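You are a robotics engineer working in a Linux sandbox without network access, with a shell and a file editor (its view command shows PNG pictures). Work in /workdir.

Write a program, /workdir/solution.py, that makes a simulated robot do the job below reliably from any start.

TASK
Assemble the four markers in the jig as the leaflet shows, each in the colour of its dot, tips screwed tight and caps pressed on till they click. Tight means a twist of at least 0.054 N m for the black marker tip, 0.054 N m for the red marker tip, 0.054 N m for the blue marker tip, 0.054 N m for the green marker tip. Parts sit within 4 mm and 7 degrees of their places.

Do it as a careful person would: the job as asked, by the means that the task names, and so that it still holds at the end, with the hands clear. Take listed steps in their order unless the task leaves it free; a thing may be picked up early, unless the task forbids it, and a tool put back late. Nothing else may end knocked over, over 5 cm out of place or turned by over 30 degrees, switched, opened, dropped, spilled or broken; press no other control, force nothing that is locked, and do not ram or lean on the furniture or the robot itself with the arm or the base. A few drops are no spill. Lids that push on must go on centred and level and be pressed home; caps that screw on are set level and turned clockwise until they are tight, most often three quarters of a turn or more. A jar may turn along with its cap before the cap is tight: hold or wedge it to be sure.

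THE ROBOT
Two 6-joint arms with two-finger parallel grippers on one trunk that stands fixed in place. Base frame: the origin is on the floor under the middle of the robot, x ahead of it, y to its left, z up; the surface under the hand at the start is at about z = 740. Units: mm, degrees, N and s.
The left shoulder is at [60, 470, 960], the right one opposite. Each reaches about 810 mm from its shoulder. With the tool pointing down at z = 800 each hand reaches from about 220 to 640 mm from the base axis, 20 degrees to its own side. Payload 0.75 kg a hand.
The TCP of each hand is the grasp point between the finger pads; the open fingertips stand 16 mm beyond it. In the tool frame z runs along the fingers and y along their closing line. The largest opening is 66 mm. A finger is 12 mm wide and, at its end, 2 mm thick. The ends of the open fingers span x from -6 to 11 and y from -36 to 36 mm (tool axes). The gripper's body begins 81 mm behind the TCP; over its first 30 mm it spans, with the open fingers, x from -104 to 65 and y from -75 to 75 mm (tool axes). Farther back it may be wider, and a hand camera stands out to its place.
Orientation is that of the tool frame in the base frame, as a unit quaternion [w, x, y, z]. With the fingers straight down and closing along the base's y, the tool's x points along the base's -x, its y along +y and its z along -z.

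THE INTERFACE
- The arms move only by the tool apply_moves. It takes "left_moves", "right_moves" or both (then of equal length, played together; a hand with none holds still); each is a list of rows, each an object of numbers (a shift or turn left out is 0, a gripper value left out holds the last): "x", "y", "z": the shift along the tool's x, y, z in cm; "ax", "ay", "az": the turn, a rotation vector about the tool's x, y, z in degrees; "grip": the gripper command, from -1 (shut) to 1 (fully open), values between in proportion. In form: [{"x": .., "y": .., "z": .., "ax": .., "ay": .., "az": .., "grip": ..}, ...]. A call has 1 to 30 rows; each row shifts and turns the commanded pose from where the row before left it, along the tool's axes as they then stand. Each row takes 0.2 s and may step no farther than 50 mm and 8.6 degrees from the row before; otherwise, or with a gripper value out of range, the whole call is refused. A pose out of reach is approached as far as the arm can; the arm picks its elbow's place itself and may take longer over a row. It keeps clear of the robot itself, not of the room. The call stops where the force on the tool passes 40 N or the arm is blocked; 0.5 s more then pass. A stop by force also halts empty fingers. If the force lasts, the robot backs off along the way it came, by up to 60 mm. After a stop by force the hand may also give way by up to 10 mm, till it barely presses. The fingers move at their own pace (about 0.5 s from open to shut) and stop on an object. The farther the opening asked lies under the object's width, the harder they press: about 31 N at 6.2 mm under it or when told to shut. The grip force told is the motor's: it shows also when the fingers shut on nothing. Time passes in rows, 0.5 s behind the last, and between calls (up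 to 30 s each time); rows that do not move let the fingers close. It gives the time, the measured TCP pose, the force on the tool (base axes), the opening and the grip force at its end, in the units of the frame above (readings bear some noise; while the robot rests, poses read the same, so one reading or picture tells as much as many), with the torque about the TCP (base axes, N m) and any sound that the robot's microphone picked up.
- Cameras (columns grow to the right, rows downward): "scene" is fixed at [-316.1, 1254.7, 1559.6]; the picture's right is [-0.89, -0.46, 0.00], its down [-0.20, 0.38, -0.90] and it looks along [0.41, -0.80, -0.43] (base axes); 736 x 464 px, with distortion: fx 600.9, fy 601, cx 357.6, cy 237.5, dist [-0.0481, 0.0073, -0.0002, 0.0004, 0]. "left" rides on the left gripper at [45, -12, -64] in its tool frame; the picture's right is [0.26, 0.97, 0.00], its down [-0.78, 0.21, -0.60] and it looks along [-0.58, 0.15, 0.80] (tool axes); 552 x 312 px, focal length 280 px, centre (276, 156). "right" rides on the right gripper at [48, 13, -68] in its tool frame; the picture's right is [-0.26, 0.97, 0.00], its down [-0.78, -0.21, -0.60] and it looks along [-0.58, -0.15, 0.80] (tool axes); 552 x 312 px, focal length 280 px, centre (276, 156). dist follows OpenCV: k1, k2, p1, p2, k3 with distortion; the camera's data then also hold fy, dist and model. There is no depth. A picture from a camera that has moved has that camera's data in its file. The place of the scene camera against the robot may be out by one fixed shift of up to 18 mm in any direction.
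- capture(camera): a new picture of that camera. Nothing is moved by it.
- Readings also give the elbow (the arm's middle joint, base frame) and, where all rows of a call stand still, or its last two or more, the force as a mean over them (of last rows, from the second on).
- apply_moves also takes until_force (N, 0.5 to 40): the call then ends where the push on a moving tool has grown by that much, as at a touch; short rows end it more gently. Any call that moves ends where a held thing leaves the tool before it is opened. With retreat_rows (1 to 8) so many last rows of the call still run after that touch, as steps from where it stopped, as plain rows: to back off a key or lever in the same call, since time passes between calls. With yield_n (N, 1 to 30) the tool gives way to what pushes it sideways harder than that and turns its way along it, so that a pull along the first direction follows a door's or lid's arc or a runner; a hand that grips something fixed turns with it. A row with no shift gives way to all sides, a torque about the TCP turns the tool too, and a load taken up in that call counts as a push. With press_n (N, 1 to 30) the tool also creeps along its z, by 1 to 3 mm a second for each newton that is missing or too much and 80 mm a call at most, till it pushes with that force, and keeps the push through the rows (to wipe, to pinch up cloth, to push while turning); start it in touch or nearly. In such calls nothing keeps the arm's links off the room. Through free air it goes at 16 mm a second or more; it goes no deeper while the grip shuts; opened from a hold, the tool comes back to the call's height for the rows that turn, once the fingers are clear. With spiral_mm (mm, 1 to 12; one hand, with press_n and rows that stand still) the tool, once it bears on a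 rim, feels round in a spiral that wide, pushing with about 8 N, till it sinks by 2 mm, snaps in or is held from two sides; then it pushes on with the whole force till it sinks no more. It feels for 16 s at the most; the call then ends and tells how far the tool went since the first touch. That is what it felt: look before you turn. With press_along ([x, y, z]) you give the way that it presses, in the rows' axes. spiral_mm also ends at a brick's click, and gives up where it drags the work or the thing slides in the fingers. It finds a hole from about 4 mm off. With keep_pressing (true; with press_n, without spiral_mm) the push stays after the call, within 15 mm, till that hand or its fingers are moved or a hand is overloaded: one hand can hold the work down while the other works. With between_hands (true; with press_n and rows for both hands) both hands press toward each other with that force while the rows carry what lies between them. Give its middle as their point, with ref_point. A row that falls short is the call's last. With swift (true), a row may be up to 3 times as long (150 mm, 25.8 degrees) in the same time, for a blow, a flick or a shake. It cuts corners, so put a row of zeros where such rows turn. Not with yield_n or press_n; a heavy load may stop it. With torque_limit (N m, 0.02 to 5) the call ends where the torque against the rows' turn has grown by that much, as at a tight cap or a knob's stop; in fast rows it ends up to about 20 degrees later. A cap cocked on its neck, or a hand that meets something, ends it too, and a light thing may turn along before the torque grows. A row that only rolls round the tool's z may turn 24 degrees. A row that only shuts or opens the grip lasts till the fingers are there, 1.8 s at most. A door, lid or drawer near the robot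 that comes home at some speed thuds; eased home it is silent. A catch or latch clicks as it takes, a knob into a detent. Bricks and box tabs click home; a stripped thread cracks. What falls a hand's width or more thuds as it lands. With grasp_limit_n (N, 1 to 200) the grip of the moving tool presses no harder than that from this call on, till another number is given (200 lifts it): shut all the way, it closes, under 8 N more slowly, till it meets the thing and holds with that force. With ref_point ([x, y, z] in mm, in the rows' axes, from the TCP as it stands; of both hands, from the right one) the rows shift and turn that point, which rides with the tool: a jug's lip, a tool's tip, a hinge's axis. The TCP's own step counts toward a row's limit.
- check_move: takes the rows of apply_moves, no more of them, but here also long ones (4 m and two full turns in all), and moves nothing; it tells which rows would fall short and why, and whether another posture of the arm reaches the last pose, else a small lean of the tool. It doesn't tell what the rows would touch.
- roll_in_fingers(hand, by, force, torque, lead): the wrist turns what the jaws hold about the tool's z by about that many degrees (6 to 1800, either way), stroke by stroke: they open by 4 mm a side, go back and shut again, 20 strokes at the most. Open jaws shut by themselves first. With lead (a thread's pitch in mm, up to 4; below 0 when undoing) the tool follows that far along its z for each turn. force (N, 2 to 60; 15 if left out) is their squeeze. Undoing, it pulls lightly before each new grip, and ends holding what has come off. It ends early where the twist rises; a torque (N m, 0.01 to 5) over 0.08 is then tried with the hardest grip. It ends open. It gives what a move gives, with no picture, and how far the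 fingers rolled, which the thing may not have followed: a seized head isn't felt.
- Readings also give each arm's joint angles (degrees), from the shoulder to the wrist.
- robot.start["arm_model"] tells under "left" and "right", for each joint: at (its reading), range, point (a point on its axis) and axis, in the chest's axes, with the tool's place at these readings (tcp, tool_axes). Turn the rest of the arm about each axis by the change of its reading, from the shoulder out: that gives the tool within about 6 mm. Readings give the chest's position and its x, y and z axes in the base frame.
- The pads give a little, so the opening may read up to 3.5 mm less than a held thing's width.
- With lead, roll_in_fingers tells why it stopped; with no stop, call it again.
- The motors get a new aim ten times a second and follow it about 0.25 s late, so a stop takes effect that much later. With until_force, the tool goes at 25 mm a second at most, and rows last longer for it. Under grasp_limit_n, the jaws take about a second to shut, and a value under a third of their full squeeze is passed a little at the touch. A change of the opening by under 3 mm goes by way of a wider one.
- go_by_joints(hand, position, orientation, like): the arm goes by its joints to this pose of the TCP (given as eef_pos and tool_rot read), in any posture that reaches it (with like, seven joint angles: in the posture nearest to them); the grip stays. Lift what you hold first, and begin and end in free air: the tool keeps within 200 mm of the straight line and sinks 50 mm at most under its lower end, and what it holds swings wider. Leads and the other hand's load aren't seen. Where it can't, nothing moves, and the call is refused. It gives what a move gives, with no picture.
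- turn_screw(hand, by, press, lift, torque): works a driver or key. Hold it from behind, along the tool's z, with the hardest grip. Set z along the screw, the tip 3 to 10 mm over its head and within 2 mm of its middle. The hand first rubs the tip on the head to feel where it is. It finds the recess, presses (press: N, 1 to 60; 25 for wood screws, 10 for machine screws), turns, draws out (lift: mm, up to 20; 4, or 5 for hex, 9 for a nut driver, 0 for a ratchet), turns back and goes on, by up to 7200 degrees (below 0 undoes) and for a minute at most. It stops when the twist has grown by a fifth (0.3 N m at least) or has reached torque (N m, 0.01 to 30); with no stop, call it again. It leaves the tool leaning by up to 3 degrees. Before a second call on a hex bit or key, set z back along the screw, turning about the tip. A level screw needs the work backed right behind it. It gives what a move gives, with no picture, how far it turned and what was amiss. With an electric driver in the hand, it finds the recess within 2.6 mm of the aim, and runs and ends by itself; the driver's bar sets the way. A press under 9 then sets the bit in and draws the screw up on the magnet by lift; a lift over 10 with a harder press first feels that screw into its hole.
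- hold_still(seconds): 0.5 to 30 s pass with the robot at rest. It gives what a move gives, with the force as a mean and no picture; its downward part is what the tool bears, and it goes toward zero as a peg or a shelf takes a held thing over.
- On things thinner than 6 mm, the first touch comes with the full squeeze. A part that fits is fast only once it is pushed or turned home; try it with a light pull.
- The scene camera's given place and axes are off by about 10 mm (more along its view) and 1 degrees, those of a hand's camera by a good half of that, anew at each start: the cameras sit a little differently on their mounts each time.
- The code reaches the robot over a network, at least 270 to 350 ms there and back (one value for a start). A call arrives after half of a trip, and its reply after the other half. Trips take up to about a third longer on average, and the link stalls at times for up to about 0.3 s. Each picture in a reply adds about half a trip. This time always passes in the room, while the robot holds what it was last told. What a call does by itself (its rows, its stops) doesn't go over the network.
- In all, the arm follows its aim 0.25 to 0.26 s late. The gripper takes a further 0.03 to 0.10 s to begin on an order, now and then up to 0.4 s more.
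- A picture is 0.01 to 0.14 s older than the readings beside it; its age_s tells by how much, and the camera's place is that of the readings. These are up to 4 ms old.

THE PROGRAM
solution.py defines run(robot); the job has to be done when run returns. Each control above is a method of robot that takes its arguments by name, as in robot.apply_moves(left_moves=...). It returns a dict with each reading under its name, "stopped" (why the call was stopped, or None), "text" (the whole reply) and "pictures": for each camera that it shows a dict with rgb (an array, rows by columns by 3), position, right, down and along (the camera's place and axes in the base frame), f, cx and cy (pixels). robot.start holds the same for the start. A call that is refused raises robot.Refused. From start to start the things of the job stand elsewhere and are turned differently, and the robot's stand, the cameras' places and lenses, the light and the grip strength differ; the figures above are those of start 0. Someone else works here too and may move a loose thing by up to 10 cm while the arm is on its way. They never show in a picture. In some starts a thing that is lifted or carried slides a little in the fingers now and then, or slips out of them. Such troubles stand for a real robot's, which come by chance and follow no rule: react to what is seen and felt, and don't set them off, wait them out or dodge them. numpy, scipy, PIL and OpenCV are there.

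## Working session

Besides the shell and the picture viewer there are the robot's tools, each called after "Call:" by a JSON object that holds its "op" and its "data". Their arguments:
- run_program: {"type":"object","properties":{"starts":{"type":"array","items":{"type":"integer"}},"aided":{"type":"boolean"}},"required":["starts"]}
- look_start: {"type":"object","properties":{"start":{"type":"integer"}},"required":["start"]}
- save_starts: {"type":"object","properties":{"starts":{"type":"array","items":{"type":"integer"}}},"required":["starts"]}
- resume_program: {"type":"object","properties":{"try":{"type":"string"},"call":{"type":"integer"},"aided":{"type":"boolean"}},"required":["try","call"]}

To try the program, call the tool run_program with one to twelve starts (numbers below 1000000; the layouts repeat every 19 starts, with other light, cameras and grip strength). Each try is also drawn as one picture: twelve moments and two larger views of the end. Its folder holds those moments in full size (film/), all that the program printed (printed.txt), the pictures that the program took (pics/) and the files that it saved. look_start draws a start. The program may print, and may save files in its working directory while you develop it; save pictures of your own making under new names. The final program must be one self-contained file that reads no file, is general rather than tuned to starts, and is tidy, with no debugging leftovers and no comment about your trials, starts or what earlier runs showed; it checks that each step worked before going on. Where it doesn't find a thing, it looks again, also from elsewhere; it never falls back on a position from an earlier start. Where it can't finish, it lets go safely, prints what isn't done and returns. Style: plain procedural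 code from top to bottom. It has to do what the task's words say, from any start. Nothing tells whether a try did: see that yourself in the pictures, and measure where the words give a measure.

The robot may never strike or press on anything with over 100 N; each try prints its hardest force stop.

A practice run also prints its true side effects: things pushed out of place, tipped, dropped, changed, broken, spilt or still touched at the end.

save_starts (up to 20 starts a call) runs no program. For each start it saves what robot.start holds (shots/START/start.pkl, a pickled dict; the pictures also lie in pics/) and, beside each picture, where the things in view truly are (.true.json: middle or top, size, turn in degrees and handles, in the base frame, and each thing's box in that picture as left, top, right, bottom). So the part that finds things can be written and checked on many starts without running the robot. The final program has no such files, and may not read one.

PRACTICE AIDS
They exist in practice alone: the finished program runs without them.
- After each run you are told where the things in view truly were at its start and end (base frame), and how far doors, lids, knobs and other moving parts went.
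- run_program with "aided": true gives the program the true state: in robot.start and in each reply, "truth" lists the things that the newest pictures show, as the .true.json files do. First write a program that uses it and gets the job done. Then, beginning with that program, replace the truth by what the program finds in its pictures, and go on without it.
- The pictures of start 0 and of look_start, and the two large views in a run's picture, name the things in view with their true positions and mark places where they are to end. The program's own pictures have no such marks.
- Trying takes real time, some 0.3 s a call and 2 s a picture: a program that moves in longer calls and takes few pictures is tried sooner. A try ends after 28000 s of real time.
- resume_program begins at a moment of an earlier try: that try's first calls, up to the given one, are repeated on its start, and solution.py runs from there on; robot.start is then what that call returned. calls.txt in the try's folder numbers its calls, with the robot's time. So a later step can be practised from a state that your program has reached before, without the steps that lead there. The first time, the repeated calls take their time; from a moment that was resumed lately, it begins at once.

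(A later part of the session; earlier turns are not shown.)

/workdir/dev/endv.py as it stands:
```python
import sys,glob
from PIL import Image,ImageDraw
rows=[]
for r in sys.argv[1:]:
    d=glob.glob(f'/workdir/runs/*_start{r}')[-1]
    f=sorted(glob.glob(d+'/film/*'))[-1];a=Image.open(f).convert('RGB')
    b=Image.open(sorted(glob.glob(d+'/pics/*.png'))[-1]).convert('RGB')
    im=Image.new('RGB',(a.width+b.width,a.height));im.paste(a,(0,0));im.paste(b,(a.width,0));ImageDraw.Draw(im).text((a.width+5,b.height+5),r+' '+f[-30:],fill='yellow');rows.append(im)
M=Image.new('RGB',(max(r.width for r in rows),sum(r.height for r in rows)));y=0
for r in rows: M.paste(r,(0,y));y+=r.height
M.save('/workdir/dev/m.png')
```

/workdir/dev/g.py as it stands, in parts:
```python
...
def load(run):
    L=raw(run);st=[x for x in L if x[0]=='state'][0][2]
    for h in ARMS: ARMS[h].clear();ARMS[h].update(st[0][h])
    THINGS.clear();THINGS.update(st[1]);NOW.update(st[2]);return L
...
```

```bash
cd /workdir; cat runs/034_*/printed.txt | head; rm -f dev/m.png; python3 dev/endv.py 1011 1014 1017 1036; cat $(ls runs/034_start1014/pics/*.json | tail -1) | head -c 600
```

```text
{"position": [381.0, 177.3, 1022.8], "right": [0.4872, 0.862, -0.1397], "down": [0.7453, -0.327, 0.581], "along": [0.4552, -0.3871, -0.8018], "f": 279.8, "cx": 276.0, "cy": 156.0, "age_s": 0.109}
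```

View /workdir/dev/m.png

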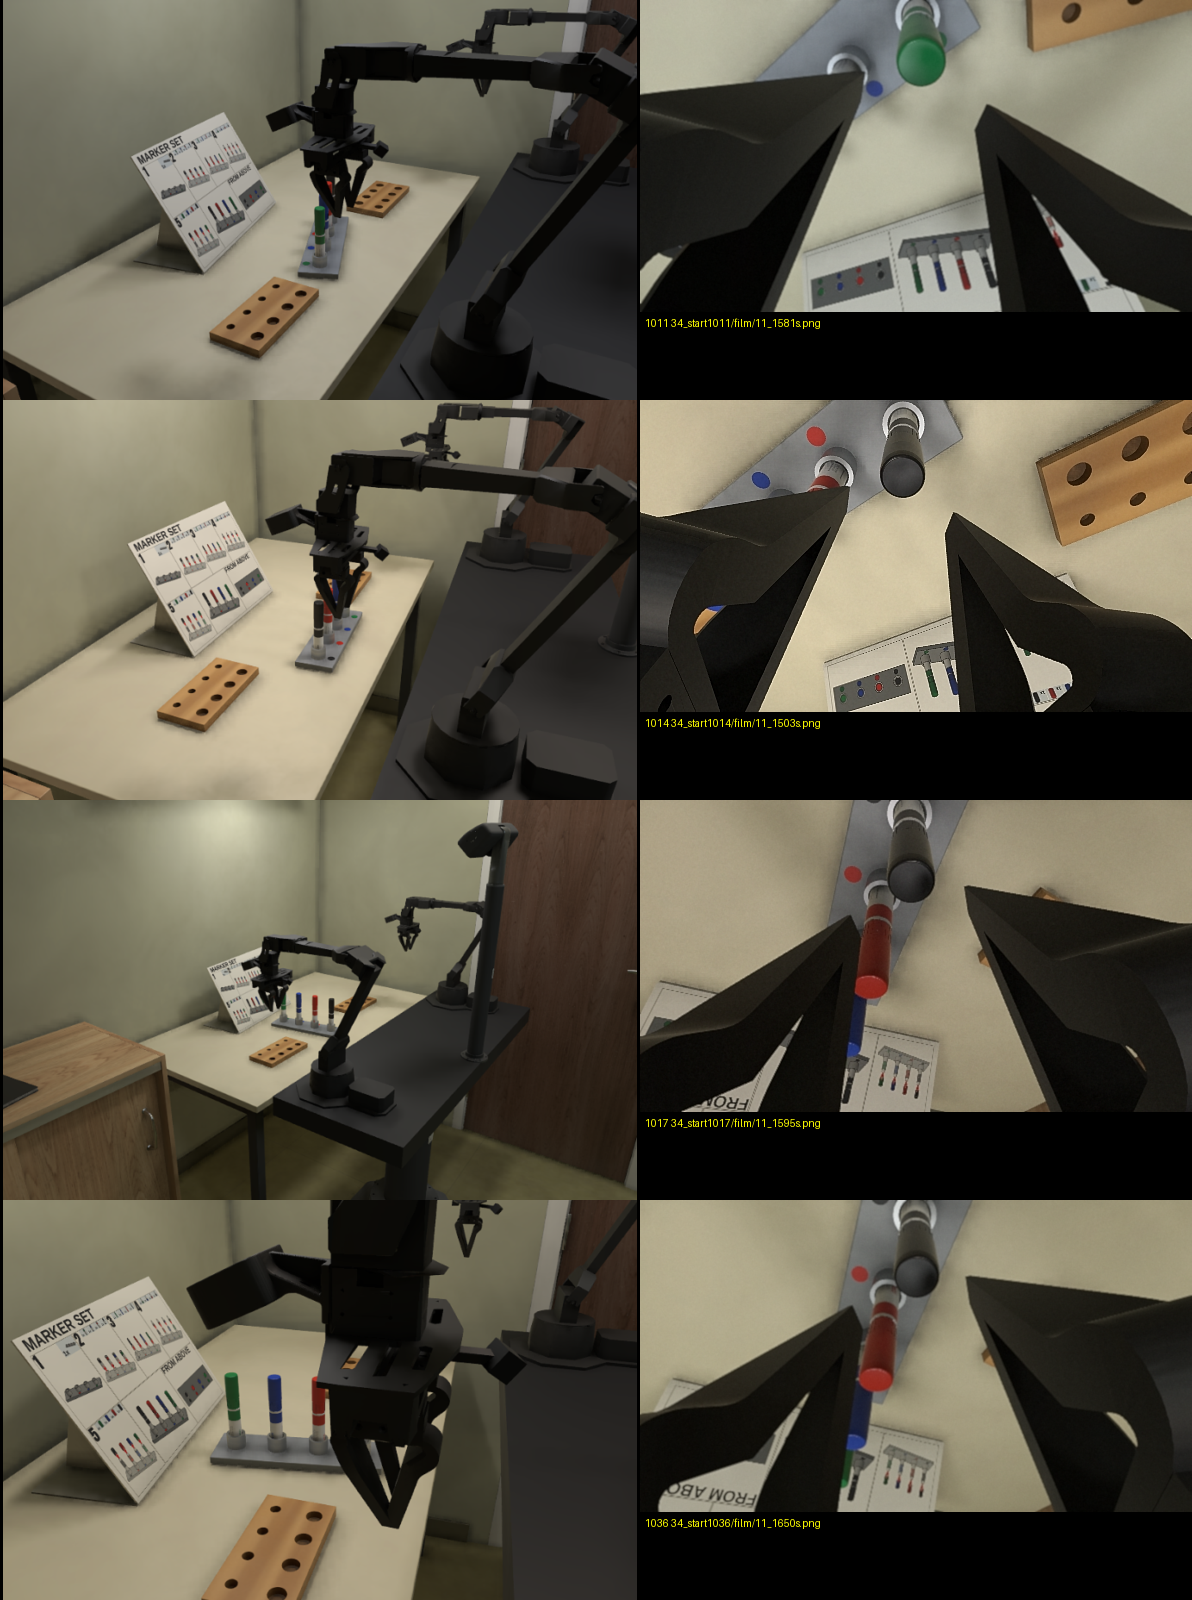

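```bash
cd /workdir && rm -f dev/m.png dev/m2.png && cat > dev/scan.py <<'E'
import glob,os,numpy as np
from PIL import Image,ImageDraw
def pics(d): return sorted(glob.glob(d+'/pics/*.png'),key=lambda f:int(os.path.basename(f).split('_')[0]))
def sheet(fs,out,cols,w=276,h=156):
    M=Image.new('RGB',(cols*w,-(-len(fs)//cols)*h))
    for i,f in enumerate(fs):
        im=Image.open(f).convert('RGB').resize((w,h));ImageDraw.Draw(im).text((3,h-14),f.split('start')[1].replace('/pics/',' '),fill='yellow');M.paste(im,(i%cols*w,i//cols*h))
    M.save(out)
sheet(pics('runs/034_start1014')[-30:-10],'dev/m.png',5)
show=[]
for d in sorted(glob.glob('runs/03[34]_*')):
    P=[f for f in pics(d) if 'scene' not in f and not os.path.basename(f).startswith('000')]
    G=[np.asarray(Image.open(f).convert('L').resize((138,78)),float) for f in P];hand=['left' in f for f in P];wide=[]
    for i in range(16,len(P)):
        ref=np.percentile([g for g,h in zip(G[:16],hand) if h==hand[i]],75,axis=0);top=np.percentile(ref,90);m=ref<0.3*top
        wide.append((G[i][m]<0.42*top).mean()>0.985)
    W=[i+16 for i,w in enumerate(wide) if w];ep=[i for i in W if i-1 not in W]
    print(d[-9:],len(P),'pics; searches at',[(i,sum(1 for j in W if i<=j<i+60 and all(k in W for k in range(i,j)))) for i in ep])
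    for i in ep: show+=P[i-2:i+2]
sheet(show,'dev/m2.png',4)
E
python3 dev/scan.py
```

```text
start1001 148 pics; searches at []
start1002 152 pics; searches at []
start1003 150 pics; searches at []
start1004 144 pics; searches at []
start1005 137 pics; searches at []
start1006 146 pics; searches at []
start1007 151 pics; searches at []
start1008 146 pics; searches at []
start1009 143 pics; searches at []
start1010 152 pics; searches at []
start1011 170 pics; searches at [(151, 6)]
start1012 165 pics; searches at [(154, 6)]
start1013 156 pics; searches at []
start1014 159 pics; searches at []
start1015 146 pics; searches at []
start1016 165 pics; searches at []
start1017 166 pics; searches at []
start1018 180 pics; searches at []
start1019 155 pics; searches at []
start1036 167 pics; searches at []
```

View /workdir/dev/m.png

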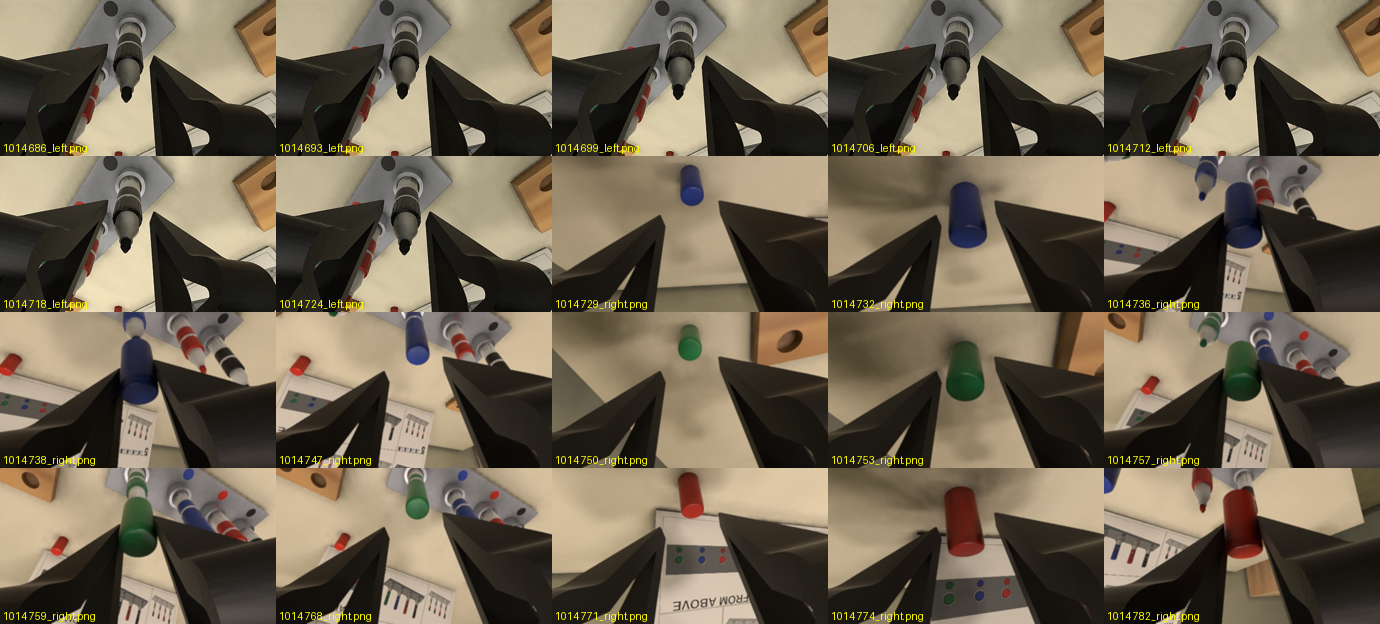

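View /workdir/dev/m2.png

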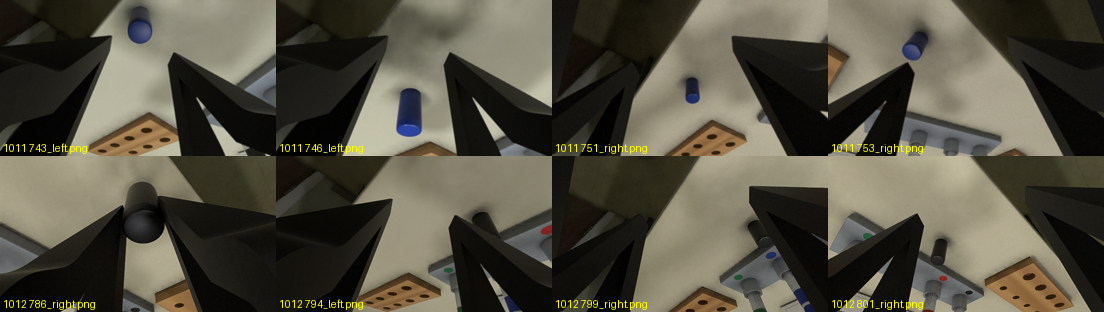

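```bash
cd /workdir && rm -f dev/m.png && cat > dev/scan2.py <<'E'
import glob,os,json,numpy as np
src=open('dev/scan.py').read();exec(src[:src.index("sheet(pics(")])
show=[]
for d in sorted(glob.glob('runs/03[34]_*')):
    P=[f for f in pics(d) if 'scene' not in f and not os.path.basename(f).startswith('000')]
    X=np.array([json.load(open(f[:-3]+'json'))['position'] for f in P]);near=np.r_[False,np.linalg.norm(np.diff(X,axis=0),axis=1)<9]
    end=next(i for i in range(16,len(P)) if near[i:i+3].all())
    rep=[i for i in range(16,end-12) if near[i]];print(d[-9:],end,rep)
    show+=[P[i] for i in rep if i-1 not in rep][:3]
sheet(show,'dev/m.png',5)
E
python3 dev/scan2.py; cmp solution.py runs/034_start1036/solution.py && cmp solution.py runs/033_start1001/solution.py && echo same
```

```text
start1001 76 [20, 31, 45]
start1002 73 []
start1003 73 []
start1004 66 [25, 26]
start1005 68 [35]
start1006 67 []
start1007 80 [25, 44]
start1008 64 []
start1009 67 []
start1010 73 []
start1011 73 [33, 34, 37]
start1012 70 []
start1013 75 [23, 39]
start1014 77 [20, 21, 29, 30, 33, 34, 37]
start1015 73 []
start1016 72 [28, 34]
start1017 70 []
start1018 82 [20, 26, 27, 30]
start1019 76 []
start1036 71 [51]
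same
```

View /workdir/dev/m.png

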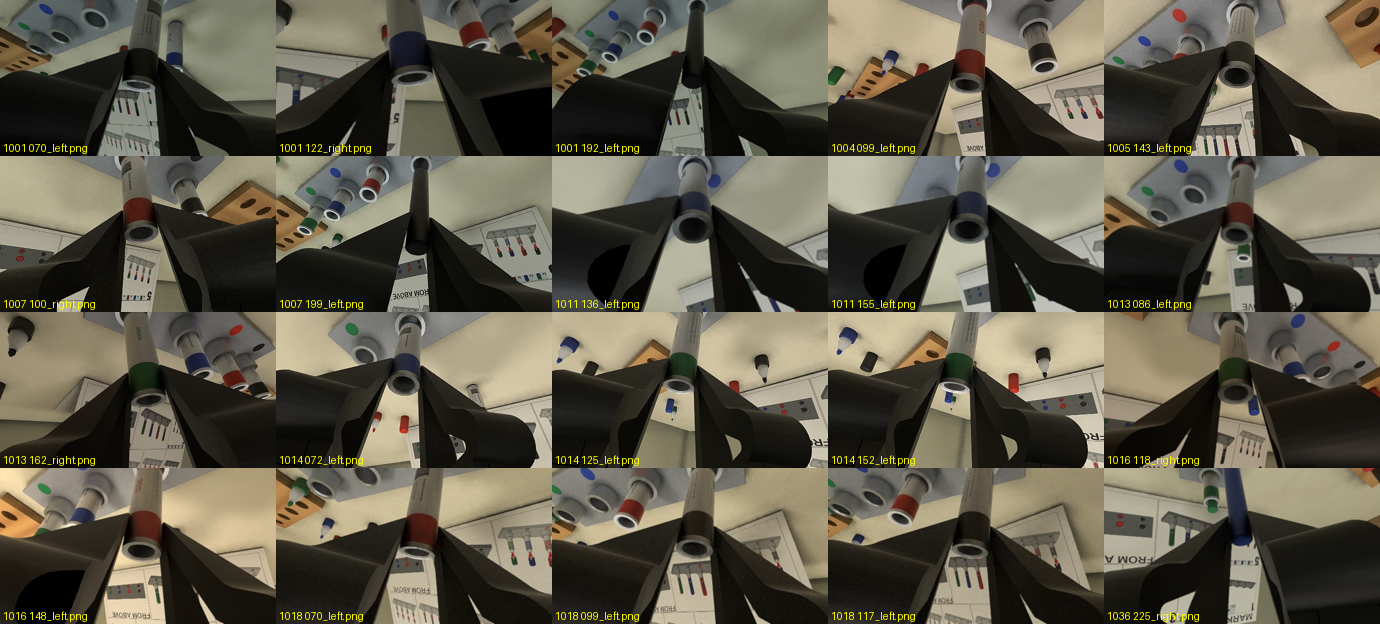

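```bash
cd /workdir && wc -l solution.py && ls -l --time-style=full-iso solution.py && python3 -c "import ast;t=ast.parse(open('solution.py').read());print('run' in [n.name for n in t.body if isinstance(n,ast.FunctionDef)])" && grep -nE "\bopen\(|truth|pickle|imwrite|imread|np\.load" solution.py; grep -nE "^(import|from) " solution.py; md5sum solution.py; find . -name 'solution*.py' \( -path '*033*' -o -path '*034*' \) -exec md5sum {} + | awk '{print $1}' | sort | uniq -c
```

```text
1530 solution.py
-rw-r--r-- 1 agent agent 70926 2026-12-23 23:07:50.304039311 +0000 solution.py
True
7:from itertools import product
9:import cv2
10:import numpy as np
11:from scipy.optimize import minimize
12:from scipy.spatial import cKDTree
13:from scipy.spatial.transform import Rotation
29ed4b222358d3fcd4f1a2d1b69f0e89  solution.py
     20 29ed4b222358d3fcd4f1a2d1b69f0e89
```

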